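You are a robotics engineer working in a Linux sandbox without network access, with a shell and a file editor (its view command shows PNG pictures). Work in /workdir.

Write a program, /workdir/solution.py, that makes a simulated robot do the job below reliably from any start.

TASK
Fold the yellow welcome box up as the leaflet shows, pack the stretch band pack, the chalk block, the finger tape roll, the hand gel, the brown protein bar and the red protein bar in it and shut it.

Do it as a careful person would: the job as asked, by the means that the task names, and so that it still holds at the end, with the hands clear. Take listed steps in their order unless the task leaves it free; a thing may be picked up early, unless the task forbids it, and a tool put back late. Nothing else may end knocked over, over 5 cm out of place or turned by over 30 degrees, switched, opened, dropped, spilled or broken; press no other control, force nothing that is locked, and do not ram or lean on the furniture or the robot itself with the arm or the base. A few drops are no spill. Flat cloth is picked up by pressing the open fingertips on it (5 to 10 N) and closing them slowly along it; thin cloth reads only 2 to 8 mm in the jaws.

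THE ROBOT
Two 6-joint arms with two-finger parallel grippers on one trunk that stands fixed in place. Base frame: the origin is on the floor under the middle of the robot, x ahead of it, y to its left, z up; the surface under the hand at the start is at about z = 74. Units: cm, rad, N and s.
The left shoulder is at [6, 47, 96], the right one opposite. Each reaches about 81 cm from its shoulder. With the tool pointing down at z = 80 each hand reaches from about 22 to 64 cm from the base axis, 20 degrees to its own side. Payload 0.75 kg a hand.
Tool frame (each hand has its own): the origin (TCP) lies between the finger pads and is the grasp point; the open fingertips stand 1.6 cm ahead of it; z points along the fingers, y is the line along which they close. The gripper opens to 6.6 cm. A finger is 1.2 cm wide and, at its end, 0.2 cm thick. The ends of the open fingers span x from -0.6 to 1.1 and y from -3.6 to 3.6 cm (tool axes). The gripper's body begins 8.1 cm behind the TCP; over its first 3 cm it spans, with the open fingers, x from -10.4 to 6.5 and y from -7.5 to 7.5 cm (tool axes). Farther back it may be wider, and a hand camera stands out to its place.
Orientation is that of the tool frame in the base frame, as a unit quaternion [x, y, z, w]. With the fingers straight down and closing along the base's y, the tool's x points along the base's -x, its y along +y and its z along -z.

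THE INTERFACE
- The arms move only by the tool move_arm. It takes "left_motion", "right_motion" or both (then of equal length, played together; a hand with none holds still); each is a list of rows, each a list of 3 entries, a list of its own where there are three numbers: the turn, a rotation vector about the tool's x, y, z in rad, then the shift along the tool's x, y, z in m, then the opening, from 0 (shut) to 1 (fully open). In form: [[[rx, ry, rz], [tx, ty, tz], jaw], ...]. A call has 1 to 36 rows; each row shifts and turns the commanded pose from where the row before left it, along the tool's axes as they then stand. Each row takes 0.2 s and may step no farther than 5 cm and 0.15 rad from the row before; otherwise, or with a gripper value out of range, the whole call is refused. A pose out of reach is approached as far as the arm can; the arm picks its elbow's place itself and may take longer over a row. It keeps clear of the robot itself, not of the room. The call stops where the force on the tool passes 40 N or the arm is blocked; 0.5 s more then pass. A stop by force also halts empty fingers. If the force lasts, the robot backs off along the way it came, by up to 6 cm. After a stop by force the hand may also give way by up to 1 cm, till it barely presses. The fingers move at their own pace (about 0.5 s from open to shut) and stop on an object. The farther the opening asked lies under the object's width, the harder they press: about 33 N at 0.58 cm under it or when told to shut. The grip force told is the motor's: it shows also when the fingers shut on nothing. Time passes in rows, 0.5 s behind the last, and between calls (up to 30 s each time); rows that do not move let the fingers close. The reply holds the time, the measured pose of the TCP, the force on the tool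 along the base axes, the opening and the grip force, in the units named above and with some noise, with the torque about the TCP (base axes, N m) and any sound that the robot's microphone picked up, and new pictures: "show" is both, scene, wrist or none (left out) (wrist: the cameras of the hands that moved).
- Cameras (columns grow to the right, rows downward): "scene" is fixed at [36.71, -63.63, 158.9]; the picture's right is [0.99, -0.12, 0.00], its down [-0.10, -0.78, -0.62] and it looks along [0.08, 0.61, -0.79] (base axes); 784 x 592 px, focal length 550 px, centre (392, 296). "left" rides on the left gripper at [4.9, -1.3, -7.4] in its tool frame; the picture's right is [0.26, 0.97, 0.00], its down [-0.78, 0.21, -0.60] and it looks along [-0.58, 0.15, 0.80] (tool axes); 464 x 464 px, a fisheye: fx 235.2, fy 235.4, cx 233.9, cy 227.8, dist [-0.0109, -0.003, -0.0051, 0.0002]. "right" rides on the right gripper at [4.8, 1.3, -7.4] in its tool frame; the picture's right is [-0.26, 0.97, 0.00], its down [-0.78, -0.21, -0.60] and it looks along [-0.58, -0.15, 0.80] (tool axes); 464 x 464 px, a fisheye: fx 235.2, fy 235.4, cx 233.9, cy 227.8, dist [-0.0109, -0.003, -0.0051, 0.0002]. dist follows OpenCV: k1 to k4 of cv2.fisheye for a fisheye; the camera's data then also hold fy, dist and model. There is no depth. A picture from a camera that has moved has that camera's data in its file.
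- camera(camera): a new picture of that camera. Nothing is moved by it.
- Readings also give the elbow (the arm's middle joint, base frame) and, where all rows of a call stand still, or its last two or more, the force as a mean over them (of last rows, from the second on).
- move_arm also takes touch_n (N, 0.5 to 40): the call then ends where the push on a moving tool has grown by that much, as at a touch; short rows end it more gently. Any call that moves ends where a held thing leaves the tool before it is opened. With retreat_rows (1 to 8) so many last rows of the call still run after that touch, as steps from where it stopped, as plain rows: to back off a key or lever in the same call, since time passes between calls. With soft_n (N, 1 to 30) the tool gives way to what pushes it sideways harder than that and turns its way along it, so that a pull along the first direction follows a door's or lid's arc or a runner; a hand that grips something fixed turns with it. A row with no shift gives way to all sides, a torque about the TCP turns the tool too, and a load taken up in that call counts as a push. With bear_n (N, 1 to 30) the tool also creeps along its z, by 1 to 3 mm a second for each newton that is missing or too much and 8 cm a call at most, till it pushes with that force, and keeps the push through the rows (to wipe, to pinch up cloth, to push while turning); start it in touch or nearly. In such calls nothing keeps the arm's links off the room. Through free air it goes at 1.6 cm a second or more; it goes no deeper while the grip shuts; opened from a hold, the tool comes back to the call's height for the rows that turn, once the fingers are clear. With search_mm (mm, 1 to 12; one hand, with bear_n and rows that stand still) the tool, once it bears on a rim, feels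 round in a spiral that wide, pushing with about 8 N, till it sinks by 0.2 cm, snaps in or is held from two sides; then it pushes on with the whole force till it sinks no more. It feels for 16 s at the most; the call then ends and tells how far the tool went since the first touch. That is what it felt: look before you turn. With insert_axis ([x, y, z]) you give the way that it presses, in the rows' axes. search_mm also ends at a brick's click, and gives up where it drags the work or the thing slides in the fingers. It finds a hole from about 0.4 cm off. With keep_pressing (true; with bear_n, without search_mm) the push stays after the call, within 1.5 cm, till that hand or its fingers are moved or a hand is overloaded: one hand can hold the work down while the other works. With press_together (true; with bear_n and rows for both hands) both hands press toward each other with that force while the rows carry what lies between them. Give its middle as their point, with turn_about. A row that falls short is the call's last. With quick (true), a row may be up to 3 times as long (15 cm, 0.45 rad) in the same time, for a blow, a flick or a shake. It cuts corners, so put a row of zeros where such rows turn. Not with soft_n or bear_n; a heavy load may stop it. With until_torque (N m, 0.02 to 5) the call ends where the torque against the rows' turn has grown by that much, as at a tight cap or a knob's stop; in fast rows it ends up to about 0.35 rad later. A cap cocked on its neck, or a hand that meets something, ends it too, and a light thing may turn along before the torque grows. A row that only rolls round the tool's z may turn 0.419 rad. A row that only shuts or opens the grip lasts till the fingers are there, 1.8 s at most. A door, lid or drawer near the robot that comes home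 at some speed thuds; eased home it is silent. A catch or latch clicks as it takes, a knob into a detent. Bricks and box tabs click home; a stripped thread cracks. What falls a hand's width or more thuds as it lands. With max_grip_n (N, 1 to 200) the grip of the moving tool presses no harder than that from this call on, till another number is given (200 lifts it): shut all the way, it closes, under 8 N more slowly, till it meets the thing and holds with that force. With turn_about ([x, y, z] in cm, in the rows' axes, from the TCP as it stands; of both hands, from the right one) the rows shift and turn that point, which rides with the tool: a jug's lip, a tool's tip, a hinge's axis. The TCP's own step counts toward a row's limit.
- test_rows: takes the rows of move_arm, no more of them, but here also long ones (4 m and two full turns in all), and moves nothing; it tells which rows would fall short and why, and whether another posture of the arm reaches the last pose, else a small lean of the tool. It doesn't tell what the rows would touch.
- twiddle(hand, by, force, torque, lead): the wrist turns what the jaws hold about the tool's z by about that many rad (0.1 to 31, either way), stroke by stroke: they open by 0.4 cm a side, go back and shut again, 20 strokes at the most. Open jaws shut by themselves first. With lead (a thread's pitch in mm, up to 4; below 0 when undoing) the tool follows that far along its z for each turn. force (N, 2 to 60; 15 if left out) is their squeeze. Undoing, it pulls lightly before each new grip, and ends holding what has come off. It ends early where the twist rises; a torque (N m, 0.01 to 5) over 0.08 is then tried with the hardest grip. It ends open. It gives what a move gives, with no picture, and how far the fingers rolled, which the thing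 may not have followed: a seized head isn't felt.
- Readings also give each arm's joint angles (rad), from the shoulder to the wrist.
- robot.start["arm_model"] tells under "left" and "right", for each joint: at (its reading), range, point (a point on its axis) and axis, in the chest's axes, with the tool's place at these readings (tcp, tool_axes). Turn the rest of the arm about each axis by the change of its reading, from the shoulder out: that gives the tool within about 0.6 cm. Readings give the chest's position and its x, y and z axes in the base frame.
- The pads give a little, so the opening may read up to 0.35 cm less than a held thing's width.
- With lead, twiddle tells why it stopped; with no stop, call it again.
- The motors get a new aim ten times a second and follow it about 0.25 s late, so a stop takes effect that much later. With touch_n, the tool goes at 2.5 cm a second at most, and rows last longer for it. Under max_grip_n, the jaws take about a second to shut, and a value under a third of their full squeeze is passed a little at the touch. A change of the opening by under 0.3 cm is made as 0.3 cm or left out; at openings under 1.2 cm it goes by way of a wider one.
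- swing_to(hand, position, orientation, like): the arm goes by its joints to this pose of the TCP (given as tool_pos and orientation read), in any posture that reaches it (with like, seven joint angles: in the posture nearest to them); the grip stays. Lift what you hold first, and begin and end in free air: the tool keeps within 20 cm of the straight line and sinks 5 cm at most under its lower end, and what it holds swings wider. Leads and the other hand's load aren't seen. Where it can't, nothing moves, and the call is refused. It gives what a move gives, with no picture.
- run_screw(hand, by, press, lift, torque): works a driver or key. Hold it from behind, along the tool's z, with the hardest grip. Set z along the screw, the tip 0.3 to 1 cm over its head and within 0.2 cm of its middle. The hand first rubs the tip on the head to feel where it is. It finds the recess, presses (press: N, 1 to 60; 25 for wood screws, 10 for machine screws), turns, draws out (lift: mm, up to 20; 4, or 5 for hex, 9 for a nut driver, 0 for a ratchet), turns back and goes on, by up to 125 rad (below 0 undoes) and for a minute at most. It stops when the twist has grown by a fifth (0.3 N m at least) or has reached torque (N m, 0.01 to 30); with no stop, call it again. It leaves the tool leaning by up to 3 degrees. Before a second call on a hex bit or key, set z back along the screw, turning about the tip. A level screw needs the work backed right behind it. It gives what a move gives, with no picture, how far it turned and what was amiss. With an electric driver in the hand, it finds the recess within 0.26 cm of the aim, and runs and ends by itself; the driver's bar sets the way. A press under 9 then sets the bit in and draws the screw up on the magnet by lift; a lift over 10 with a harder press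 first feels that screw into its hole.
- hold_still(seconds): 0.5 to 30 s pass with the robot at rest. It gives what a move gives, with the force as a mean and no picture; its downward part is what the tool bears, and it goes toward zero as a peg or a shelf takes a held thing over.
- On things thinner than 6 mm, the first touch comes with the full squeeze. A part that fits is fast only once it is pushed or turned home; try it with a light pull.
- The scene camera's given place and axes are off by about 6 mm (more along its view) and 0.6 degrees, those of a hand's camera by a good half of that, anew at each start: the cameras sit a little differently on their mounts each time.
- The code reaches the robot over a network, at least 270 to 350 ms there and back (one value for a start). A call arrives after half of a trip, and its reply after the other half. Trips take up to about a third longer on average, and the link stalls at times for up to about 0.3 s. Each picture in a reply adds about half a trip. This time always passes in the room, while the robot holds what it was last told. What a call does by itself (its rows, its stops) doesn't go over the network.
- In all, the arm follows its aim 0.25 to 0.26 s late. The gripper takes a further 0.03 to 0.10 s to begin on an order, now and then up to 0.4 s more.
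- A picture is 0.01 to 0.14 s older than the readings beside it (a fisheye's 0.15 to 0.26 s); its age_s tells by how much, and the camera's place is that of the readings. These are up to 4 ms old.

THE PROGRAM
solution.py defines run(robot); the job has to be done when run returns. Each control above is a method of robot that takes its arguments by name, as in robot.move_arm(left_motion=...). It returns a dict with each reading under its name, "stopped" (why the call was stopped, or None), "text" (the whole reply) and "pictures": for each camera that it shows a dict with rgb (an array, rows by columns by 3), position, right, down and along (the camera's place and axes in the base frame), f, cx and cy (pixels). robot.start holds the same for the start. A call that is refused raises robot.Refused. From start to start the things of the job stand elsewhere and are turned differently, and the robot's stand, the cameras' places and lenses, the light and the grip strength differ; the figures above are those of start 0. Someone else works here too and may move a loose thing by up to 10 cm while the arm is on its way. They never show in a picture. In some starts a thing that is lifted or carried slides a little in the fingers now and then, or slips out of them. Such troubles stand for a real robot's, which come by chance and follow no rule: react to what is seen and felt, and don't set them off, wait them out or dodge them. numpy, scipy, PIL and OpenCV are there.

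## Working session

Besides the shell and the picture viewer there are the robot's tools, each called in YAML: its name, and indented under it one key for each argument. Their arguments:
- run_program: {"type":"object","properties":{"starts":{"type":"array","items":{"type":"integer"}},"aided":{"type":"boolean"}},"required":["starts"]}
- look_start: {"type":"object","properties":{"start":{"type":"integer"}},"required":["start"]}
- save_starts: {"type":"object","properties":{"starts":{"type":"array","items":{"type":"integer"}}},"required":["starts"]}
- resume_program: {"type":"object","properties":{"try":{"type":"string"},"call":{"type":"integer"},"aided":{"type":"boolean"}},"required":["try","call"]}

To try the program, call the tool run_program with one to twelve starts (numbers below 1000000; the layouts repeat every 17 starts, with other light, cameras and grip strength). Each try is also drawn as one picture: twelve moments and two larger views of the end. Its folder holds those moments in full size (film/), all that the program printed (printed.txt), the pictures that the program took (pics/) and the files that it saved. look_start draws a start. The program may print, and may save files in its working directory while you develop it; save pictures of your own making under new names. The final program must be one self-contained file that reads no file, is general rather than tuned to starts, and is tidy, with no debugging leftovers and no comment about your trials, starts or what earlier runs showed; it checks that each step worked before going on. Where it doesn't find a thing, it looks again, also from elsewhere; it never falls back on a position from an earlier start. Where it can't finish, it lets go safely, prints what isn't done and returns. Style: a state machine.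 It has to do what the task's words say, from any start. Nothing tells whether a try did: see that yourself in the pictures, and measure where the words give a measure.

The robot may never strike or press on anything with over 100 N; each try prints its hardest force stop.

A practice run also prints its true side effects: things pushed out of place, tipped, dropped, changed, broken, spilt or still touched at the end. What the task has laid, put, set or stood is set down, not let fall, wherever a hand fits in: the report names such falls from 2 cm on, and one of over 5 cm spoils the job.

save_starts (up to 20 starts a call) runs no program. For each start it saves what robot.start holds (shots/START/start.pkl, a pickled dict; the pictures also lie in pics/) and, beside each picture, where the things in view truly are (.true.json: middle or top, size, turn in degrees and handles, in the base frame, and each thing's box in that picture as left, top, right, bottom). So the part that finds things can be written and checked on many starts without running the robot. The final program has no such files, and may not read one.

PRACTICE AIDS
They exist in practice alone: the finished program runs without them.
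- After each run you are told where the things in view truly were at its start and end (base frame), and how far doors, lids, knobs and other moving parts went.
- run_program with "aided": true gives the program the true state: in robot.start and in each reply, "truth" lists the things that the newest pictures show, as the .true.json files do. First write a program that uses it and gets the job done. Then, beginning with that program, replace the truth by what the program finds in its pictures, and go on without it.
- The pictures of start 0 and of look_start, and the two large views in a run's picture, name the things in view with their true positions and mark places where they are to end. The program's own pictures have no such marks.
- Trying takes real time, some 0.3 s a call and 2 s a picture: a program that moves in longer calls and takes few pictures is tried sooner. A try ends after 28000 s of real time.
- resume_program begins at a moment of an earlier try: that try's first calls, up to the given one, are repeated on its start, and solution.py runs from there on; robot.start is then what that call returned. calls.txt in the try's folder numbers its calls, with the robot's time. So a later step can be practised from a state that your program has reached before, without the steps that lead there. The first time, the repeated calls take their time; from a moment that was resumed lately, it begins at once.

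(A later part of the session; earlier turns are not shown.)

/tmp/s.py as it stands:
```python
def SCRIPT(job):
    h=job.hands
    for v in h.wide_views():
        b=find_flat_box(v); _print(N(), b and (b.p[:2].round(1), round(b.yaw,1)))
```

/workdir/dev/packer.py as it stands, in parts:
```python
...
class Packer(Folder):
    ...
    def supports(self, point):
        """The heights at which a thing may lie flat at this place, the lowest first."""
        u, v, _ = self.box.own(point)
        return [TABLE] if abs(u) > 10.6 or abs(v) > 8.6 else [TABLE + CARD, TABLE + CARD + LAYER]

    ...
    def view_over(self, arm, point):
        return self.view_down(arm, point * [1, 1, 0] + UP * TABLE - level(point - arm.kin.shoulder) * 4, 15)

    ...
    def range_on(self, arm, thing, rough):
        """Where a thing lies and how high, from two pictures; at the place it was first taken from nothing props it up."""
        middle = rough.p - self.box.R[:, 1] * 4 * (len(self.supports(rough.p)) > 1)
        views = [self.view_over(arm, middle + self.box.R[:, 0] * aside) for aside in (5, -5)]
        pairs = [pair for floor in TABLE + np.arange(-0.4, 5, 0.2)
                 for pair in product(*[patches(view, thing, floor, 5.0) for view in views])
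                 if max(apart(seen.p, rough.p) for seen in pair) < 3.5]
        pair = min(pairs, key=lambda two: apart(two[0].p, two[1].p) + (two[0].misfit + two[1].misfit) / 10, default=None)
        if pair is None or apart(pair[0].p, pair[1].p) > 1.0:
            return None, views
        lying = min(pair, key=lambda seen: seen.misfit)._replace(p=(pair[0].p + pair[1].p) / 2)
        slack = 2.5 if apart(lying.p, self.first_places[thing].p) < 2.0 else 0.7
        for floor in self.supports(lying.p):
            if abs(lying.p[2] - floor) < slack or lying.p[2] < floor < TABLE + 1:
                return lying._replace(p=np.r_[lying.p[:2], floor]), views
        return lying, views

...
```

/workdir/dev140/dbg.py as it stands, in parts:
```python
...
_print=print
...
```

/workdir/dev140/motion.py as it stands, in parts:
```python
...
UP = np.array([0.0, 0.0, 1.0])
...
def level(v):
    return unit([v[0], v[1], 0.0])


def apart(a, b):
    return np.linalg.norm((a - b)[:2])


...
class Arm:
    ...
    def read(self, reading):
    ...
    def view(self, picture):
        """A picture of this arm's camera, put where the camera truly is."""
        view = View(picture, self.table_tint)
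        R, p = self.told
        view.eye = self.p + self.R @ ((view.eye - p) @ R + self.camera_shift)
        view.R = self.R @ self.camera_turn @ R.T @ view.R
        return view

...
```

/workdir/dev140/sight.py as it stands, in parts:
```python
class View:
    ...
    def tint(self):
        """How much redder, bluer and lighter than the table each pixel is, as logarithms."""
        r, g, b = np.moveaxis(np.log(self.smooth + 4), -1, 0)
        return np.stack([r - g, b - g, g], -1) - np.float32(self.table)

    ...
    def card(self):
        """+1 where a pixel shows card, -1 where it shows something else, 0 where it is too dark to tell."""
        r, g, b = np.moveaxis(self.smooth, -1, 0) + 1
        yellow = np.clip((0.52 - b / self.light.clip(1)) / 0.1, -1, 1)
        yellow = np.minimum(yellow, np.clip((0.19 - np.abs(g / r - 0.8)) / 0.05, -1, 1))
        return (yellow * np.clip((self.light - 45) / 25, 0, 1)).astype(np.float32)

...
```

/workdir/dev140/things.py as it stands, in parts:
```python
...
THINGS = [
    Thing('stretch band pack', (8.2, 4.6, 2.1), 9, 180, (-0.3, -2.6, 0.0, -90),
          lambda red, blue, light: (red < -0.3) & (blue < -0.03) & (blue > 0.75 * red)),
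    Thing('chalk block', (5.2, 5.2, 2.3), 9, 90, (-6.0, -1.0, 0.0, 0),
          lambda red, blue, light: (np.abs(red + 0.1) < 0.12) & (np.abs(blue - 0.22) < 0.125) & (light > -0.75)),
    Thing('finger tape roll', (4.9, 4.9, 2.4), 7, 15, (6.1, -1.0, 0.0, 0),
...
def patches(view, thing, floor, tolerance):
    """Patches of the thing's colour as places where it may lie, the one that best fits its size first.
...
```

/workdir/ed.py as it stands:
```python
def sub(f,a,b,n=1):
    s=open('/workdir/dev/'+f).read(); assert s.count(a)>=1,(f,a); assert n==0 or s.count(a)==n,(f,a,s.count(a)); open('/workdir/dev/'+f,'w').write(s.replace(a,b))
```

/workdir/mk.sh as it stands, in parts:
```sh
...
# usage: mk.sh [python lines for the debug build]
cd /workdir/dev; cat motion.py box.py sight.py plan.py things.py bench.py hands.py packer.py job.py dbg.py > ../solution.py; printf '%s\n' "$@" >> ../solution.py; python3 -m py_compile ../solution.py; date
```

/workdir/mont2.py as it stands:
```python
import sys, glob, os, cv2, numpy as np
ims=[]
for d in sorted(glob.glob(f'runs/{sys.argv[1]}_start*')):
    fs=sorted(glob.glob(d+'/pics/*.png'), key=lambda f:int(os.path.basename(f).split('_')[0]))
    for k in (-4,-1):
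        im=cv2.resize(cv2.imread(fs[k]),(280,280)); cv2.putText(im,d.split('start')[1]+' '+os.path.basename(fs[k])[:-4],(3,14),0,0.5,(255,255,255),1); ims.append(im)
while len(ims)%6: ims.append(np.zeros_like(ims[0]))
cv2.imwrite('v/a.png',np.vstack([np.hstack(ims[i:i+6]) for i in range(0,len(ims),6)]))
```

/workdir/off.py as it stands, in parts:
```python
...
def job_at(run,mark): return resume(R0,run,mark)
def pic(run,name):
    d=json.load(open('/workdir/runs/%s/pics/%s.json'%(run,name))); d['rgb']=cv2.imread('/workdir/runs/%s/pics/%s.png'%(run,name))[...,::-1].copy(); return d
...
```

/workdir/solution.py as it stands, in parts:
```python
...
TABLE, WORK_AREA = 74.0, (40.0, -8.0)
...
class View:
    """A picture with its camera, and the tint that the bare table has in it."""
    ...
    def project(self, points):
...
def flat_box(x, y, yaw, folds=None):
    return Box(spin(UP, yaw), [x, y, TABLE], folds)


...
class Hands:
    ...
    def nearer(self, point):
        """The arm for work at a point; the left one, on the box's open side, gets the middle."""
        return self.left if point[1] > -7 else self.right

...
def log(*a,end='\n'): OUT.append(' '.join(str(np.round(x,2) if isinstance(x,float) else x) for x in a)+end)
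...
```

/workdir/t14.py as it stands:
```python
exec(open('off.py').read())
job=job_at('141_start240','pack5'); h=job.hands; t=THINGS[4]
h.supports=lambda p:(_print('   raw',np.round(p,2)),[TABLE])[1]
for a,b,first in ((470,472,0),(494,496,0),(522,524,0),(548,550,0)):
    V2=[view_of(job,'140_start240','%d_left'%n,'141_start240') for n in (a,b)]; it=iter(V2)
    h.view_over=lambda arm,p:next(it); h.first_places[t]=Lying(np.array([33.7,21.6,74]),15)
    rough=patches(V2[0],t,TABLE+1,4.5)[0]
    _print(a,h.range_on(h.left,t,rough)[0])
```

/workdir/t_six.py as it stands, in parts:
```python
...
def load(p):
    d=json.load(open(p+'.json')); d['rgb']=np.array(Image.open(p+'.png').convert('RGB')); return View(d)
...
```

```bash
cd /workdir && python3 - <<'E'
exec(open('ed.py').read())
sub('packer.py','''        """Where a thing lies and how high, from two pictures; at the place it was first taken from nothing props it up."""
        middle = rough.p - self.box.R[:, 1] * 4 * (len(self.supports(rough.p)) > 1)
''','''        """Where a thing lies and how high, from two pictures; at the place it was first taken from nothing props it up."""
        in_box = len(self.supports(rough.p)) > 1
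        middle = rough.p - self.box.R[:, 1] * 4 * in_box
''')
sub('packer.py','''        slack = 2.5 if apart(lying.p, self.first_places[thing].p) < 2.0 else 0.7
''','''        slack = 0.7 if in_box else 2.5 if apart(lying.p, self.first_places[thing].p) < 2.0 else 1.3
''')
E
python3 t14.py; ./mk.sh "RESUME=('141_start240','pack5')" "def SCRIPT(job):
    h=job.hands; t=THINGS[4]; BASE[0]=403
    for a in h.rig.arms:
        a.read(h.rig.reply); a.command=a.told; a.lost=True; a.load=np.zeros(6); a.rebase()
    h.left.jaw=0.0
    ly=Lying(np.array([33.8,21.6,74.0]),15,0.5); h.first_places[t]=ly; pose=grasp_pose(ly,0,10,4.6); h.last_held[t]=pose.p; h.set_down=(h.left,t,pose)
    h.box=flat_box(40.7,3.3,0,h.box.folds)
    log('start',h.left.p,h.left.opening,h.rig.reply['stopped'])
    job.recover(); job.run()
_sup=Packer.supports
def _s(s,point):
    if traceback.extract_stack()[-2].name=='range_on': log(N(),'  raw',np.round(point,2))
    return _sup(s,point)
Packer.supports=_s"; python3 - <<'E'
exec(open('/workdir/off.py').read())
j=job_at('141_start240','pack5'); _print(j.hands.box.p,j.hands.box.yaw,j.hands.packed and [t.name for t in j.hands.packed], j.state.__name__)
E
```

```text
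   raw [32.79 19.52 75.  ]
   raw [32.81 19.59 74.8 ]
470 Lying(p=array([32.81, 19.59, 74.  ]), heading=20.666988372802734, misfit=np.float64(0.728432116385465))
   raw [34.28 21.84 75.  ]
   raw [34.33 21.88 74.8 ]
494 Lying(p=array([34.33, 21.88, 74.  ]), heading=14.697301864624023, misfit=np.float64(0.5667951944434458))
   raw [33.84 21.6  75.  ]
   raw [33.89 21.64 74.8 ]
522 Lying(p=array([33.89, 21.64, 74.  ]), heading=14.667421340942383, misfit=np.float64(0.5876084331891828))
   raw [34.21 21.73 75.  ]
   raw [34.26 21.77 74.8 ]
548 Lying(p=array([34.26, 21.77, 74.  ]), heading=14.823860168457031, misfit=np.float64(0.5877657444003058))
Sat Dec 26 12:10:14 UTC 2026
[40.98  3.8  74.  ] 0.4191811434651452 ['stretch band pack', 'chalk block', 'finger tape roll', 'hand gel'] pack
```

resume_program:
  try: "140_start240"
  call: 403
  aided: true

```text
start 240: the program ran to its end; ended at 1158 s after 74 calls; force stops 0; side effects: none; picture: runs/142_start240/film.png
truly, at the start (base frame, cm): yellow welcome box middle [42.3, -2.7, 74.1], turned -162.0 degrees; stretch band pack middle [48.1, 33.9, 75.0], turned -21.0 degrees; yellow welcome box inside top [42.3, -2.8, 74.3], turned -162.0 degrees; chalk block middle [46.2, 24.3, 75.1], turned -89.0 degrees; finger tape roll middle [62.1, 32.2, 75.2], turned -65.0 degrees; hand gel middle [55.4, 22.6, 75.0], turned -15.0 degrees; brown protein bar middle [33.9, 21.5, 74.9], turned 15.0 degrees; red protein bar middle [35.2, 31.1, 74.9], turned 14.0 degrees; yellow welcome box right side middle [29.5, -6.8, 74.1], turned to 0.0 degrees (shut 90.0, open 0.0); yellow welcome box front wall middle [38.8, 8.2, 74.1], turned to -0.0 degrees (shut 90.0, open 0.0); yellow welcome box right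 front ear middle [26.1, 3.9, 74.1], turned to -0.0 degrees (shut 90.0, open 0.0); yellow welcome box wall top middle [37.8, 11.1, 74.1], turned to -0.0 degrees (shut 90.0, open 0.0); yellow welcome box inner wall middle [36.9, 14.0, 74.1], turned to -0.0 degrees (shut 90.0, open 0.0); yellow welcome box back wall middle [45.8, -13.6, 74.1], turned to -0.0 degrees (shut 90.0, open 0.0); yellow welcome box right back ear middle [33.0, -17.5, 74.1], turned to 0.0 degrees (shut 90.0, open 0.0); yellow welcome box left side middle [55.1, 1.4, 74.1], turned to 0.0 degrees (shut 90.0, open 0.0)
truly, at the end (base frame, cm): yellow welcome box inside top [40.5, 4.0, 74.3], turned 180.0 degrees; yellow welcome box wall top middle [40.5, 12.5, 79.7], turned to 84.4 degrees (shut 90.0, open 0.0); yellow welcome box front wall middle [40.5, 12.8, 76.9], turned to 89.5 degrees (shut 90.0, open 0.0); star collar middle [45.5, 46.0, 74.9], turned -56.0 degrees; dumbbell bar middle [36.5, 52.0, 76.1], turned 89.0 degrees; yellow welcome box inner wall middle [40.5, 12.1, 77.0], turned to 94.8 degrees (shut 90.0, open 0.0); yellow welcome box lid flap middle [40.5, 11.6, 76.7], turned to 85.4 degrees (shut 90.0, open 0.0); small yellow plate middle [56.5, 40.5, 78.6], turned 0.0 degrees; medium green plate middle [56.5, 44.9, 79.6], turned 0.0 degrees; large red plate middle [56.5, 49.3, 80.3], turned 0.0 degrees; yellow welcome box right side middle [29.9, 4.2, 76.9], turned to 90.0 degrees (shut 90.0, open 0.0); yellow welcome box right lid wing middle [30.3, 3.7, 77.2], turned to 90.8 degrees (shut 90.0, open 0.0); yellow welcome box lid middle [40.5, 3.4, 79.3], turned to 94.4 degrees (shut 90.0, open 0.0); yellow welcome box back wall middle [40.5, -4.6, 76.9], turned to 87.9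 degrees (shut 90.0, open 0.0); yellow welcome box left side middle [51.1, 4.1, 76.9], turned to 90.6 degrees (shut 90.0, open 0.0); star knob middle [25.0, -70.0, 82.4], turned -180.0 degrees
truly, parts that move: yellow welcome box right side turns from 90 (shut) to 0 (open) degrees: 0 at the start, 0 to 153.1 on the way, 90 at the end; yellow welcome box front wall turns from 90 (shut) to 0 (open) degrees: -0 at the start, -0.1 to 90.1 on the way, 89.5 at the end; yellow welcome box right front ear turns from 90 (shut) to 0 (open) degrees: -0 at the start, -52.9 to 149.3 on the way, 89.6 at the end; yellow welcome box wall top turns from 90 (shut) to 0 (open) degrees: -0 at the start, -0 to 97.4 on the way, 84.4 at the end; yellow welcome box inner wall turns from 90 (shut) to 0 (open) degrees: -0 at the start, -0 to 109.6 on the way, 94.8 at the end; yellow welcome box back wall turns from 90 (shut) to 0 (open) degrees: -0 at the start, -0.1 to 90.5 on the way, 87.9 at the end; yellow welcome box right back ear turns from 90 (shut) to 0 (open) degrees: 0 at the start, -52.8 to 147.9 on the way, 89.5 at the end; yellow welcome box left side turns from 90 (shut) to 0 (open) degrees: 0 at the start, 0 to 153.8 on the way, 90.6 at the end
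#477 The box is folded, packed and shut.
```

```bash
cd /workdir; cut -c1-170 runs/142_start240/dbg.txt | head -50; python3 mont2.py 140
```

```text
start [33.73 16.63 84.5 ] 1.15 stopped in row 8 (left hand): the held thing left the tool; the commanded pose is now the measured one
#404 let_go l d [-0.1   0.   -0.02] F [-1.  0. -1.] op 0.00 
#405 put_down l d [-0.06  0.02 -0.01] F [ 0. -0. -0.] op 0.59 
#406 put_down l d [-0.12  0.05 -0.01] F [-0.  0. -0.] op 6.57 
#412   V [40.78  3.43] -0.2 q 0.86 {} T 40.7 3.3 0/0 back=39 fbe=89 ffe=90 fs=91 front=90 inner=95 rim=84 tuck=66
== MARK pack #412 t=1013
#414   raw [32.04 19.05 75.  ]
#418   raw [32.84 19.56 74.6 ]
#418   S brown  ([32.8, 19.6, 74.0], 21, 0.5) T ([33.0, 19.3, 74.9], 21.0, 0)
#418   choose choose_grasp [0, 0, 10, 0, 1.5, np.float64(0.0)] [0.8] 0.4s
#420   I brown  ([32.8, 19.4, 74.0], 21, 0.3) T ([33.0, 19.3, 74.9], 21.0, 0)
#424   I brown  ([32.7, 19.3, 74.0], 21, 0.2) T ([33.0, 19.3, 74.9], 21.0, 0)
#425 pick_up l d [-0.16  0.24 -0.01] F [-3.  3.  2.] op 4.56 
#426 pick_up l d [-0.2   0.25 -0.04] F [-3.  4.  2.] op 4.56 
#427 pick_up l d [-0.1   0.28 -0.02] F [-2.  2.  2.] op 3.07 
#429   V [40.92  3.68] -0.2 q 0.98 {} T 40.7 3.3 0/0 back=39 front=90 inner=95 nbe=88 nfe=90 ns=90 rim=84 tuck=66
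#432 put_down l d [ 0.05 -0.06  0.11] F [-4.  6.  1.] op 3.07 
#433 put_down l d [ 0.11 -0.15  0.08] F [ 1. -3. -0.] op 3.78 
#434 put_down l d [ 0.06  0.15 -0.25] F [ 3. -5. -3.] op 6.57 
#435   P brown  True off [ 0.1 -0.2  3.4] yaw 90.0 tilt 0
== MARK pack2 #435 t=1055
#439   I red pr ([35.0, 31.3, 74.0], 14, 0.5) T ([35.2, 31.1, 74.9], 14.0, 0)
#439   choose choose_grasp [0, 0, 10, 0, 1.5, np.float64(0.0)] [0.89] 0.4s
#441   I red pr ([35.0, 31.3, 74.0], 15, 0.2) T ([35.2, 31.1, 74.9], 14.0, 0)
#443   I red pr ([34.8, 31.2, 74.0], 15, 0.2) T ([35.2, 31.1, 74.9], 14.0, 0)
#444 pick_up l d [ 0.23 -0.1   0.04] F [-3.  2.  3.] op 4.62 
#445 pick_up l d [ 0.27 -0.13  0.11] F [-2.  1.  2.] op 4.62 
#446 pick_up l d [ 0.33 -0.15  0.05] F [-3.  1.  2.] op 3.07 
#448   V [40.8   3.82] -0.5 q 0.89 {} T 40.7 3.3 0/0 back=39 fbe=89 ffe=90 fs=91 front=90 inner=95 rim=84 tuck=66
#452 put_down l d [ 0.18 -0.09  0.65] F [-8.  9.  4.] op 3.07 
#453 put_down l d [ 0.17 -0.12  0.65] F [ 1. -1. -0.] op 3.78 
#454 put_down l d [-0.02  0.29 -0.04] F [ 10. -10.  -2.] op 6.57 
#455   P red pr True off [0.1 0.2 3.5] yaw 90.0 tilt 0
== MARK pack3 #455 t=1091
== MARK shut_lid #455 t=1091
#457   V [40.8   3.41] -0.3 q 0.86 0.95 {'back': 39} T 40.7 3.3 0/0 back=39 fbe=89 ffe=90 fs=91 front=90 inner=95 rim=84 tuck=66
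#459   V [41.03  3.48] -0.3 q 0.86 {} T 40.7 3.3 0/0 ffe=90 fs=91 front=90 inner=95 nfe=90 ns=90 rim=84 tuck=66
#460 tuck_lid_in l d [ 0.3  -0.05  0.  ] F [-4.  2.  2.] op 6.57 
#462 tuck_lid_in r d [ 0.   -0.16  0.15] F [-4. -6.  4.] op 0.00 
#463 tuck_lid_in l d [-0.16 -0.    0.02] F [-5.  4. -0.] op 4.84 
#464 tuck_lid_in l d [ 0.11  0.21 -0.03] F [ 1. -0.  4.] op 4.56 
#465 tuck_lid_in r d [-0.13  0.08  0.23] F [-4. -3.  4.] op 6.60 
#466 tuck_lid_in r d [ 0.25 -0.28 -0.09] F [-6. -6.  3.] op 6.60 
#467 tuck_lid_in l d [-0.03  0.07 -0.16] F [ 1.  0. -4.] op 4.03 
#468 tuck_lid_in r d [ 0.13  0.02 -0.14] F [ 4.  2. -3.] op 6.60 
#470 press_lid l d [-0.02 -0.04  0.07] F [0. 0. 2.] op 3.01 
#471 press_lid l d [-0.13 -0.02 -0.39] F [ 4. -3. 10.] op 3.01 
#475   V [40.82  4.48] 0.2 q 0.98 0.99 {'back': 85, 'lid': 95} T 40.5 4.1 0/0 back=88 fbe=90 fs=91 fw=95 inner=95 lid=94 rim=84 tuck=85
== MARK finish #475 t=1149
!! #477 The box is folded, packed and shut.
```

View /workdir/v/a.png

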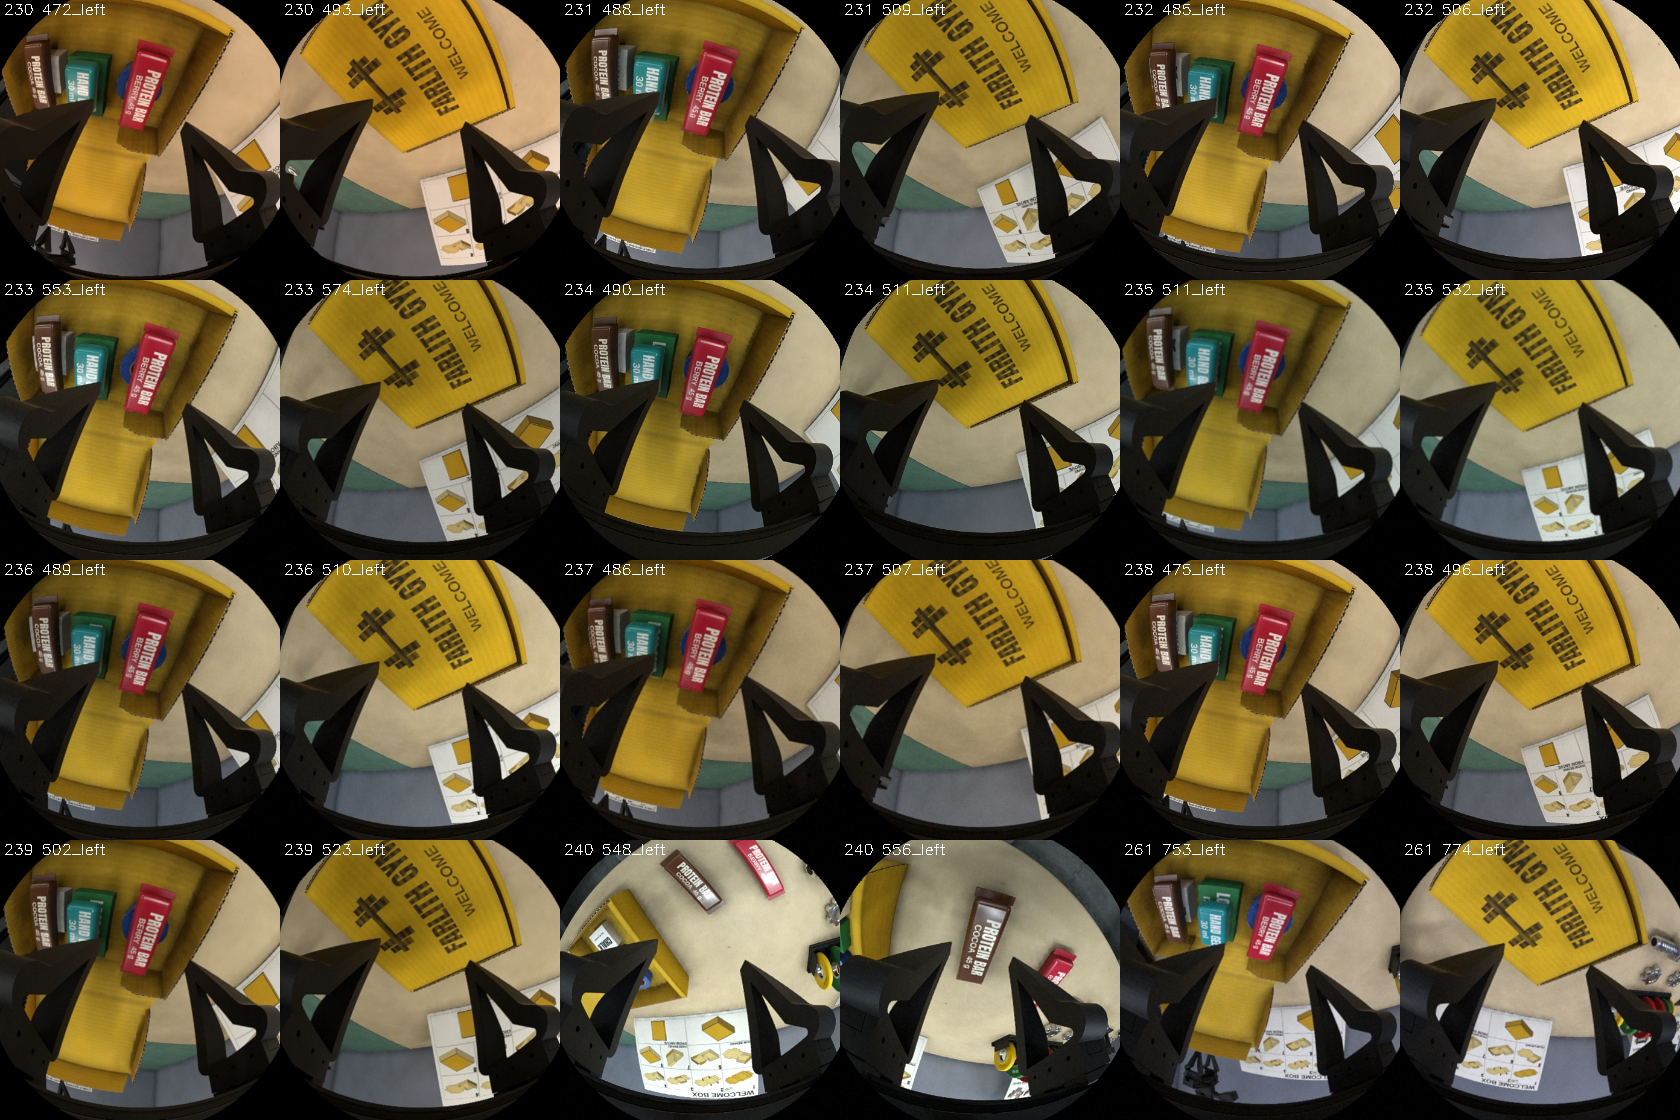

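```bash
cd /workdir && grep -l "S stretc None" runs/*/dbg.txt; for f in $(grep -l "S .* None" runs/1*/dbg.txt); do echo $f $(grep -c "S .* None" $f); done; f=$(grep -l "S stretc None" runs/*/dbg.txt | tail -1); grep -n -B14 -m1 "S stretc None" $f | cut -c1-200; diff <(sed -n '/def range_on/,/return lying, views$/p' $(dirname $f)/solution.py) <(sed -n '/def range_on/,/return lying, views$/p' dev/packer.py)
```

```text
runs/123_start74/dbg.txt
runs/123_start74/dbg.txt 20
runs/125_start23/dbg.txt 1
377-#568   I stretc ([69.6, 35.7, 74.0], 44, 0.2) T ([69.7, 35.7, 75.0], 45.0, 0)
378-#568   choose choose_grasp [0, 0, 25, 0, 1.5, np.float64(-3.198)] [-0.26] 1.2s
379-#570   I stretc ([69.9, 35.3, 74.0], 44, 0.3) T ([69.7, 35.7, 75.0], 45.0, 0)
380-#574   I stretc ([69.8, 35.2, 74.0], 44, 0.5) T ([69.7, 35.7, 75.0], 45.0, 0)
381-#575 pick_up l d [-0.03 -0.25  0.04] F [-14.   4.   2.] op 6.11 
382-#576 pick_up l d [ 0.09 -0.24  0.15] F [-11.   4.   3.] op 6.11 
383-#577 pick_up l d [ 0.3  -0.26  0.1 ] F [ 1. -1.  2.] op 4.56 
384-!! #578 STOP stopped in row 5 (left hand): the held thing left the tool; the commanded pose is now the measured one
385-!! #578 pack: an arm was stopped
386-#579 let_go l d [ 0.09 -0.02 -0.  ] F [ 1. -1.  0.] op 0.00 
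387-#580 put_down l d [ 0.09  0.   -0.01] F [ 2. -1.  0.] op 0.59 
388-#581 put_down l d [ 0.09  0.05 -0.12] F [ 5. -2. -0.] op 6.57 
389-#586   V [37.95 -2.57] -5.3 q 0.89 {} T 37.7 -2.6 -5/0 back=38 fbe=89 ffe=90 fs=90 front=90 inner=95 rim=85 tuck=66
390-== MARK pack2 #586 t=1386
391:#592   S stretc None T ([68.1, 33.4, 75.9], 42.0, 13)
2,3c2,4
<         """Where a thing lies and how high, from two pictures."""
<         middle = rough.p - self.box.R[:, 1] * 4 * (len(self.supports(rough.p)) > 1)
---
>         """Where a thing lies and how high, from two pictures; at the place it was first taken from nothing props it up."""
>         in_box = len(self.supports(rough.p)) > 1
>         middle = rough.p - self.box.R[:, 1] * 4 * in_box
8c9
<         pair = min(pairs, key=lambda pair: apart(pair[0].p, pair[1].p) + (pair[0].misfit + pair[1].misfit) / 10, default=None)
---
>         pair = min(pairs, key=lambda two: apart(two[0].p, two[1].p) + (two[0].misfit + two[1].misfit) / 10, default=None)
11a13
>         slack = 0.7 if in_box else 2.5 if apart(lying.p, self.first_places[thing].p) < 2.0 else 1.3
13c15
<             if abs(lying.p[2] - floor) < 0.7 or lying.p[2] < floor < TABLE + 1:
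---
>             if abs(lying.p[2] - floor) < slack or lying.p[2] < floor < TABLE + 1:
```

```bash
cd /workdir && sed -n 391,400p runs/123_start74/dbg.txt | cut -c1-160; diff <(sed -n '/^def patches/,/return sorted/p' runs/123_start74/solution.py) <(sed -n '/^def patches/,/return sorted/p' dev/things.py); diff <(sed -n '/def seek(/,/not to be seen/p' runs/123_start74/solution.py) <(sed -n '/def seek(/,/not to be seen/p' dev/packer.py); grep -n "strips=" runs/123_start74/solution.py dev/bench.py | cut -c1-200; python3 - <<'E'
import pickle,cv2,numpy as np
L=pickle.load(open('/workdir/runs/123_start74/log.pkl','rb'))
ims=[]
for r in L[1:]:
    if 586<r['n']<=600 and r.get('pictures'):
        for k,p in r['pictures'].items():
            im=np.ascontiguousarray(np.array(p['rgb'])[...,::-1]); cv2.putText(im,'%d %s'%(r['n'],k),(3,14),0,0.5,(255,255,255),1); ims.append(cv2.resize(im,(464,464)))
cv2.imwrite('/workdir/v/a.png',np.hstack(ims[:3]))
E
```

```text
#592   S stretc None T ([68.1, 33.4, 75.9], 42.0, 13)
#600   S stretc None T ([68.1, 33.4, 75.9], 42.0, 13)
#612   S stretc None T ([68.1, 33.4, 75.9], 42.0, 13)
#618   S stretc None T ([68.1, 33.4, 75.9], 42.0, 13)
#634   S stretc None T ([68.1, 33.4, 75.9], 42.0, 13)
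!! #634 pack: the stretch band pack is not to be seen
#638   V [37.95 -2.59] -5.4 q 0.9 {} T 37.7 -2.6 -5/0 back=38 fbe=89 ffe=90 fs=90 front=90 inner=95 nbe=89 rim=85
== MARK pack3 #638 t=1488
#644   S stretc None T ([68.1, 33.4, 75.9], 42.0, 13)
#652   S stretc None T ([68.1, 33.4, 75.9], 42.0, 13)
8c8,9
<     blobs = [blob for blob in cv2.findContours(mask, cv2.RETR_EXTERNAL, cv2.CHAIN_APPROX_NONE)[0] if cv2.contourArea(blob) > 60]
---
>     contours, _ = cv2.findContours(mask, cv2.RETR_EXTERNAL, cv2.CHAIN_APPROX_NONE)
>     blobs = [blob for blob in contours if cv2.contourArea(blob) > 60]
runs/123_start74/solution.py:977:    def __init__(self, turn, origin, drag_spots, stations, strips=(), turning_place=None):
runs/123_start74/solution.py:1013:    strips=[('right', (68, -29.5), (94, -29.5)), ('left', (29.3, 41), (29.3, 76))], turning_place=(53, -11, -60))
dev/bench.py:15:    def __init__(self, turn, origin, drag_spots, stations, strips=(), turning_place=None):
dev/bench.py:52:    strips=[Strip('right', (68, -29.5), (94, -29.5), 0), Strip('left', (29.3, 41), (29.3, 76), 50)],
```

View /workdir/v/a.png

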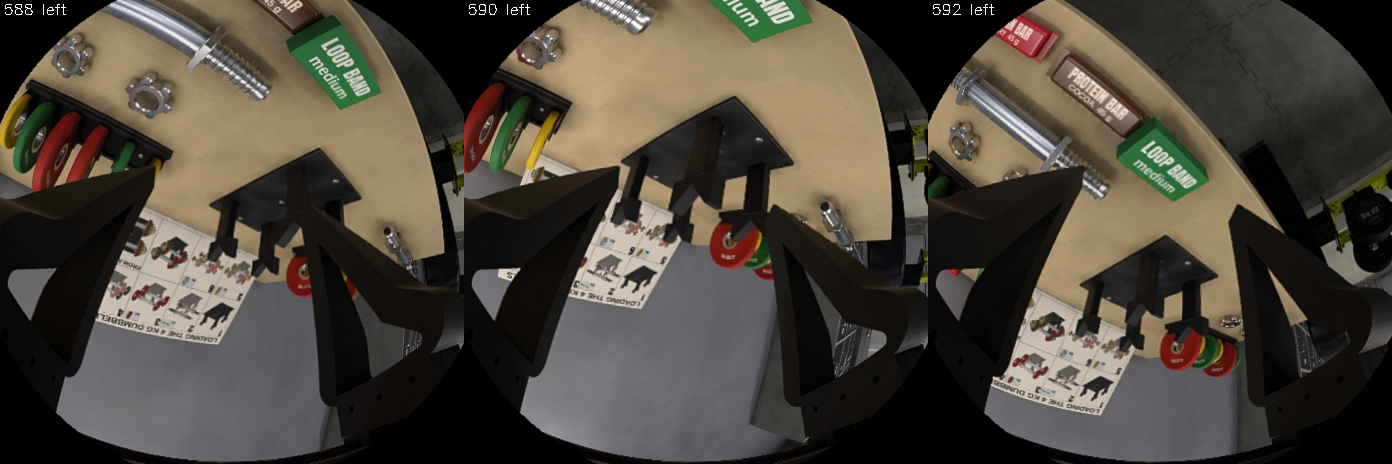

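```bash
cd /workdir && grep -A2 "def view_over" runs/123_start74/solution.py dev/packer.py | cut -c1-220; cat > t15.py <<'E'
exec(open('off.py').read())
lay=pickle.load(open('lay.pkl','rb'))
sq=job_at('141_start240','pack5').hands; co=job_at('139_start244','fetch_blank').hands; co.box=flat_box(*co.bench.packing_place,sq.box.folds)
d=pic('141_start240',sorted(f.split('/')[-1][:-4] for f in glob.glob('runs/141_start240/pics/*_left.png'))[5]); 
MT={'left':(np.array([4.9,-1.3,-7.4]),np.array([[0.26,0.97,0],[-0.78,0.21,-0.6],[-0.58,0.15,0.8]]).T),'right':(np.array([4.8,1.3,-7.4]),np.array([[-0.26,0.97,0],[-0.78,-0.21,-0.6],[-0.58,-0.15,0.8]]).T)}
def look(h,arm,point):
    P=[]; h.travel=lambda a,p:P.append(p); h.view=lambda a:None
    h.view_over(arm,point); v=View(d); v.eye=P[0].p+P[0].R@MT[arm.name][0]; v.R=P[0].R@MT[arm.name][1]; return v
def margin(v,p,r):
    a=np.linspace(0,6.28,16); q=v.project(p+np.c_[np.cos(a)*r,np.sin(a)*r,np.ones(16)*2])
    return int(min(q.min(),(464-q).min(),(245-np.linalg.norm(q-v.centre,axis=1)).min()))
for h,pts in ((sq,[(34,22),(34,34),(48,33),(62,33),(62,22),(66,28),(56,22),(48,16),(28,28),(41,3),(35,0),(47,0),(58,12)]),(co,[(68.1,33.4),(66.7,32),(60,25),(54,20),(39,-74),(34,-69),(29,-65),(64,-9.6),(58,0),(52,-18)])):
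    for x,y in pts:
        p=np.array([x,y,TABLE]); arm=h.nearer(p); inb=len(h.supports(p))>1; mid=p-h.box.R[:,1]*4*inb
        try: _print((x,y),arm.name,[margin(look(h,arm,mid+h.box.R[:,0]*s),p,5.2) for s in (5,-5)])
        except OutOfReach: _print((x,y),'OOR')
E
python3 t15.py
```

```text
runs/123_start74/solution.py:    def view_over(self, arm, point):
runs/123_start74/solution.py-        return self.view_down(arm, point * [1, 1, 0] + UP * TABLE - level(point - arm.kin.shoulder) * 4, 15)
runs/123_start74/solution.py-
--
dev/packer.py:    def view_over(self, arm, point):
dev/packer.py-        return self.view_down(arm, point * [1, 1, 0] + UP * TABLE - level(point - arm.kin.shoulder) * 4, 15)
dev/packer.py-
(34, 22) left [0, 101]
(34, 34) left [-5, 106]
(48, 33) left [-5, 108]
(62, 33) left [-32, 109]
(62, 22) left [-58, 107]
(66, 28) left [0, 108]
(56, 22) left [-18, 106]
(48, 16) left [-2, 104]
(28, 28) left [-1, 100]
(41, 3) left [-47, 58]
(35, 0) left [-47, 51]
(47, 0) left [-30, 37]
(58, 12) left [2, 105]
(68.1, 33.4) left [-12, 108]
(66.7, 32) left [0, 108]
(60, 25) left [-45, 108]
(54, 20) left [-19, 107]
(39, -74) right [175, 85]
(34, -69) right [62, 85]
(29, -65) right [53, 85]
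(64, -9.6) right [36, 55]
(58, 0) left [38, 58]
(52, -18) right [-3, 102]
```

```bash
cd /workdir && python3 - <<'E'
exec(open('ed.py').read())
sub('packer.py','''        views = [self.view_over(arm, middle + self.box.R[:, 0] * aside) for aside in (5, -5)]
''','''        sideways = np.cross(UP, level(middle - arm.kin.shoulder))
        views = [self.view_over(arm, middle + sideways * aside) for aside in (5, -5)]
''')
E
sed -i 's/mid+h.box.R\[:,0\]\*s/mid+np.cross(UP,level(mid-arm.kin.shoulder))*s/' t15.py && python3 t15.py && ./mk.sh "RESUME=('141_start240','pack5')" "def SCRIPT(job):
    h=job.hands; t=THINGS[4]; BASE[0]=403
    for a in h.rig.arms:
        a.read(h.rig.reply); a.command=a.told; a.lost=True; a.load=np.zeros(6); a.rebase()
    h.left.jaw=0.0
    ly=Lying(np.array([33.8,21.6,74.0]),15,0.5); h.first_places[t]=ly; pose=grasp_pose(ly,0,10,4.6); h.last_held[t]=pose.p; h.set_down=(h.left,t,pose)
    h.box=flat_box(40.7,3.3,0,h.box.folds)
    job.recover()
    h.first_places[THINGS[5]]=Lying(np.array([55,31,74.0]),15)
    def both(t,p):
        for old in (0,1):
            rough=Lying(np.array([*p,75.0]),0); in_box=len(h.supports(rough.p))>1; mid=rough.p-h.box.R[:,1]*4*in_box
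            if old:
                it=iter([mid+h.box.R[:,0]*5,mid-h.box.R[:,0]*5]); h.view_over=lambda arm,q:Packer.view_over(h,arm,next(it))
            log('OLD' if old else 'NEW'); h.range_on(h.left,t,rough)
            if old: del h.view_over
    for k,p in ((4,(33,19.3)),(5,(35.2,31.1)),(1,(34.5,2.3)),(2,(46.4,2.5)),(3,(40.4,0.5))): both(THINGS[k],p)
    job.pack(); job.pack()
    for k,p in ((4,(34.8,2.1)),(5,(46.4,2.1))): both(THINGS[k],p)
_sup=Packer.supports
def _s(s,point):
    if traceback.extract_stack()[-2].name=='range_on' and point[2]!=75: log(N(),'  raw',np.round(point,2))
    return _sup(s,point)
Packer.supports=_s"
```

```text
(34, 22) left [32, 62]
(34, 34) left [29, 60]
(48, 33) left [33, 63]
(62, 33) left [35, 65]
(62, 22) left [8, 39]
(66, 28) left [-4, 27]
(56, 22) left [33, 64]
(48, 16) left [34, 64]
(28, 28) left [30, 60]
(41, 3) left [-8, 13]
(35, 0) left [2, 24]
(47, 0) left [-45, -23]
(58, 12) left [-3, 27]
(68.1, 33.4) left [-2, 27]
(66.7, 32) left [9, 40]
(60, 25) left [33, 64]
(54, 20) left [33, 64]
(39, -74) right [130, 18]
(34, -69) right [144, 30]
(29, -65) right [21, 28]
(64, -9.6) right [60, 29]
(58, 0) left [30, 61]
(52, -18) right [63, 32]
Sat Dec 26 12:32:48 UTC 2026
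```

resume_program:
  try: "140_start240"
  call: 403
  aided: true

```text
start 240: the program ran to its end; ended at 1194 s after 111 calls; force stops 0; side effects: none; picture: runs/143_start240/film.png
truly, at the start (base frame, cm): yellow welcome box middle [42.3, -2.7, 74.1], turned -162.0 degrees; stretch band pack middle [48.1, 33.9, 75.0], turned -21.0 degrees; yellow welcome box inside top [42.3, -2.8, 74.3], turned -162.0 degrees; chalk block middle [46.2, 24.3, 75.1], turned -89.0 degrees; finger tape roll middle [62.1, 32.2, 75.2], turned -65.0 degrees; hand gel middle [55.4, 22.6, 75.0], turned -15.0 degrees; brown protein bar middle [33.9, 21.5, 74.9], turned 15.0 degrees; red protein bar middle [35.2, 31.1, 74.9], turned 14.0 degrees; yellow welcome box right side middle [29.5, -6.8, 74.1], turned to 0.0 degrees (shut 90.0, open 0.0); yellow welcome box front wall middle [38.8, 8.2, 74.1], turned to -0.0 degrees (shut 90.0, open 0.0); yellow welcome box right front ear middle [26.1, 3.9, 74.1], turned to -0.0 degrees (shut 90.0, open 0.0); yellow welcome box wall top middle [37.8, 11.1, 74.1], turned to -0.0 degrees (shut 90.0, open 0.0); yellow welcome box inner wall middle [36.9, 14.0, 74.1], turned to -0.0 degrees (shut 90.0, open 0.0); yellow welcome box back wall middle [45.8, -13.6, 74.1], turned to -0.0 degrees (shut 90.0, open 0.0); yellow welcome box right back ear middle [33.0, -17.5, 74.1], turned to 0.0 degrees (shut 90.0, open 0.0); yellow welcome box left side middle [55.1, 1.4, 74.1], turned to 0.0 degrees (shut 90.0, open 0.0)
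truly, at the end (base frame, cm): yellow welcome box middle [40.7, 3.3, 74.1], turned 180.0 degrees; stretch band pack middle [40.3, 0.6, 75.3], turned -90.0 degrees; yellow welcome box inside top [40.7, 3.1, 74.3], turned 180.0 degrees; chalk block middle [34.5, 2.3, 75.4], turned -90.0 degrees; finger tape roll middle [46.4, 2.5, 75.5], turned -33.0 degrees; hand gel middle [40.4, 0.5, 77.4], turned -91.0 degrees; brown protein bar middle [34.9, 1.8, 77.5], turned -91.0 degrees; red protein bar middle [46.4, 2.2, 77.6], turned -91.0 degrees; yellow welcome box back wall middle [40.6, -7.6, 75.9], turned to 38.7 degrees (shut 90.0, open 0.0); yellow welcome box lid flap middle [40.5, -21.1, 90.7], turned to 66.5 degrees (shut 90.0, open 0.0); yellow welcome box left back ear middle [48.3, -5.1, 76.9], turned to 89.4 degrees (shut 90.0, open 0.0); yellow welcome box right back ear middle [32.9, -5.1, 76.9], turned to 87.9 degrees (shut 90.0, open 0.0); yellow welcome box lid middle [40.5, -15.8, 83.0], turned to 3.2 degrees (shut 90.0, open 0.0); yellow welcome box wall top middle [40.8, 11.6, 79.7], turned to 84.4 degrees (shut 90.0, open 0.0); yellow welcome box left lid wing middle [50.5, -14.7, 84.9], turned to 95.7 degrees (shut 90.0, open 0.0); yellow welcome box left side middle [51.3, 3.2, 76.9], turned to 90.6 degrees (shut 90.0, open 0.0)
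truly, parts that move: yellow welcome box right side turns from 90 (shut) to 0 (open) degrees: 0 at the start, 0 to 90 on the way, 90 at the end; yellow welcome box front wall turns from 90 (shut) to 0 (open) degrees: -0 at the start, -0 to 89.5 on the way, 89.5 at the end; yellow welcome box right front ear turns from 90 (shut) to 0 (open) degrees: -0 at the start, -0 to 89.6 on the way, 89.6 at the end; yellow welcome box wall top turns from 90 (shut) to 0 (open) degrees: -0 at the start, -0 to 84.4 on the way, 84.4 at the end; yellow welcome box inner wall turns from 90 (shut) to 0 (open) degrees: -0 at the start, -0 to 94.8 on the way, 94.8 at the end; yellow welcome box back wall turns from 90 (shut) to 0 (open) degrees: -0 at the start, -0 to 38.7 on the way, 38.7 at the end; yellow welcome box right back ear turns from 90 (shut) to 0 (open) degrees: 0 at the start, 0 to 87.9 on the way, 87.9 at the end; yellow welcome box left side turns from 90 (shut) to 0 (open) degrees: 0 at the start, 0 to 90.6 on the way, 90.6 at the end
```

```bash
cd /workdir && grep "NEW\|OLD\|raw\|  S " runs/143_start240/dbg.txt | cut -c1-130 | paste - - - ; python3 - <<'E'
import pickle,cv2,numpy as np
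L=pickle.load(open('/workdir/runs/143_start240/log.pkl','rb'))
ims=[]
for r in L[1:]:
    if r['n']>412 and r.get('pictures'):
        for k,p in r['pictures'].items():
            im=np.ascontiguousarray(np.array(p['rgb'])[...,::-1]); im=cv2.resize(im,(300,300))[:190]; cv2.putText(im,'%d'%(r['n']),(3,14),0,0.5,(255,255,255),1); ims.append(im)
ims=ims[:20]+ims[-8:]
cv2.imwrite('/workdir/v/a.png',np.vstack([np.hstack(ims[i:i+4]) for i in range(0,28,4)]))
E
```

```text
NEW	#416   raw [32.85 19.59 74.8 ]	#416   S brown  ([32.9, 19.6, 74.0], 21, 0.8) T ([33.0, 19.3, 74.9], 21.0, 0)
OLD	#420   raw [32.81 19.57 74.8 ]	#420   S brown  ([32.8, 19.6, 74.0], 21, 0.7) T ([33.0, 19.3, 74.9], 21.0, 0)
NEW	#424   raw [35.15 31.27 74.  ]	#424   S red pr ([35.2, 31.3, 74.0], 15, 0.3) T ([35.2, 31.1, 74.9], 14.0, 0)
OLD	#428   raw [35.07 31.39 74.6 ]	#428   S red pr ([35.1, 31.4, 74.0], 14, 0.4) T ([35.2, 31.1, 74.9], 14.0, 0)
NEW	#432   raw [34.76  2.52 74.8 ]	#432   S chalk  ([34.8, 2.5, 74.3], 180, 0.4) T ([34.5, 2.3, 75.4], -90.0, 0)
OLD	#436   raw [34.69  2.56 75.2 ]	#436   S chalk  ([34.7, 2.6, 75.2], 0, 0.5) T ([34.5, 2.3, 75.4], -90.0, 0)
NEW	#440   raw [46.48  2.76 74.8 ]	#440   S finger ([46.5, 2.8, 74.3], 38, 0.4) T ([46.4, 2.5, 75.5], -33.0, 0)
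OLD	#444   S finger None T ([46.4, 2.5, 75.5], -33.0, 0)	NEW
#448   raw [40.6  1.4 76.2]	#448   S hand g ([40.6, 1.4, 76.6], 89, 0.3) T ([40.4, 0.5, 77.4], -91.0, 0)	OLD
#452   S hand g None T ([40.4, 0.5, 77.4], -91.0, 0)	#458   raw [32.83 19.58 74.8 ]	#458   S brown  ([32.8, 19.6, 74.0], 21, 0.7) T ([33.0, 19.3, 74.9], 21.0, 0)
NEW	#502   S brown  None T ([34.9, 1.8, 77.5], -91.0, 0)	OLD
#506   raw [35.03  1.97 76.8 ]	#506   S brown  ([35.0, 2.0, 76.6], 89, 0.5) T ([34.9, 1.8, 77.5], -91.0, 0)	NEW
#510   raw [46.54  2.41 76.8 ]	#510   S red pr ([46.5, 2.4, 76.6], 89, 0.4) T ([46.4, 2.2, 77.6], -91.0, 0)	OLD
#514   raw [46.56  2.55 76.8 ]	#514   S red pr ([46.6, 2.6, 76.6], 89, 0.6) T ([46.4, 2.2, 77.6], -91.0, 0)	
```

View /workdir/v/a.png

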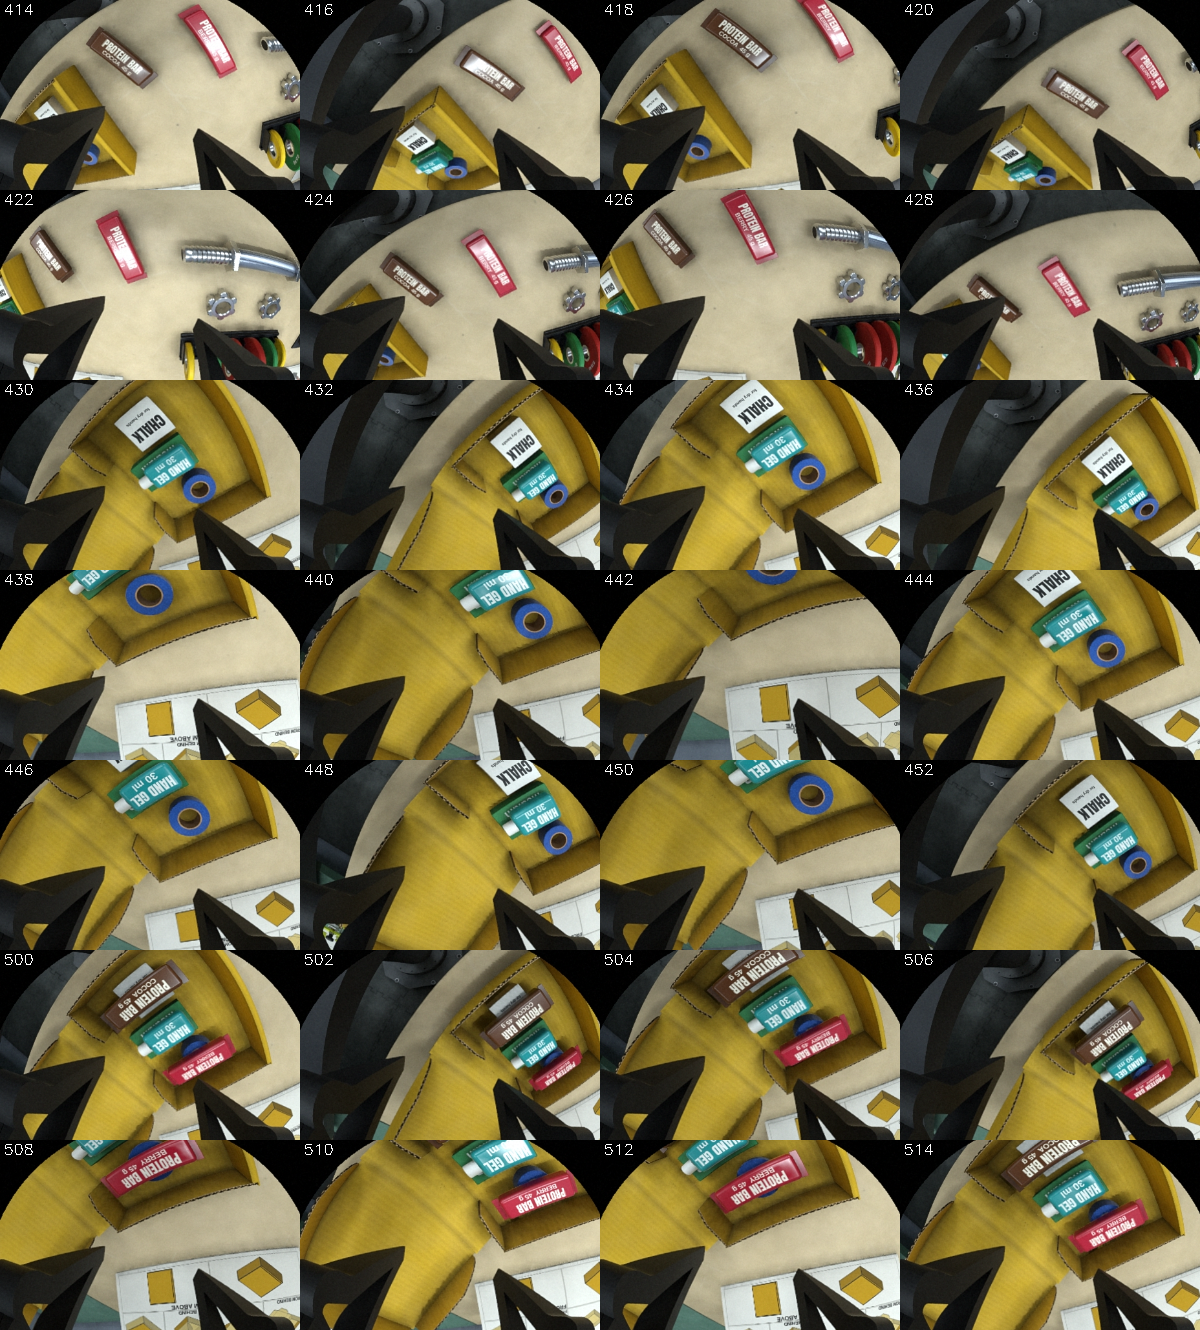

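```bash
cd /workdir && cat > t16.py <<'E'
exec(open('off.py').read())
job=job_at('141_start240','pack5'); h=job.hands
L=pickle.load(open('/workdir/runs/143_start240/log.pkl','rb'))
def view_n(n):
    r=[r for r in L[1:] if r['n']==n][0]; h.left.read(r); return h.left.view(r['pictures']['left'])
t=THINGS[4]; ims=[]
for n in (500,502,504,506):
    v=view_n(n); _print(n,[(np.round(s.p[:2],1).tolist(),round(s.heading),round(s.misfit,1)) for s in patches(v,t,76.6,50)])
    m=(t.looks(*np.moveaxis(v.tint,-1,0))&(v.light>18)); im=np.ascontiguousarray(v.rgb[...,::-1]); o=im.copy(); im[m]=(255,0,255); ims.append(np.vstack([o[:230],im[:230]]))
    if n==502:
        for name,(x,y) in dict(card1=(300,75),card2=(270,110),card3=(290,95),bar=(300,125),bar2=(365,75)).items(): _print(name,v.tint[y,x],v.card[y,x],v.rgb[y,x])
cv2.imwrite('v/a.png',np.hstack(ims))
E
python3 t16.py
```

```text
500 [([35.1, 2.1], 89, np.float64(0.5))]
502 [([34.8, 3.7], 78, np.float64(3.5)), ([35.1, -2.0], 76, np.float64(5.0))]
card1 [ 0.15 -0.72 -1.42] 0.0 [49 42 15]
card2 [ 0.19 -1.04 -1.14] 0.6145343 [62 48  7]
card3 [ 0.18 -1.1  -1.38] 0.05917908 [52 40  8]
bar [ 0.15  0.08 -0.65] -1.0 [106  86  76]
bar2 [ 0.08  0.13 -0.5 ] -1.0 [121 105 100]
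504 [([35.0, 1.8], 89, np.float64(0.5))]
506 [([35.1, 2.1], 89, np.float64(1.0))]
```

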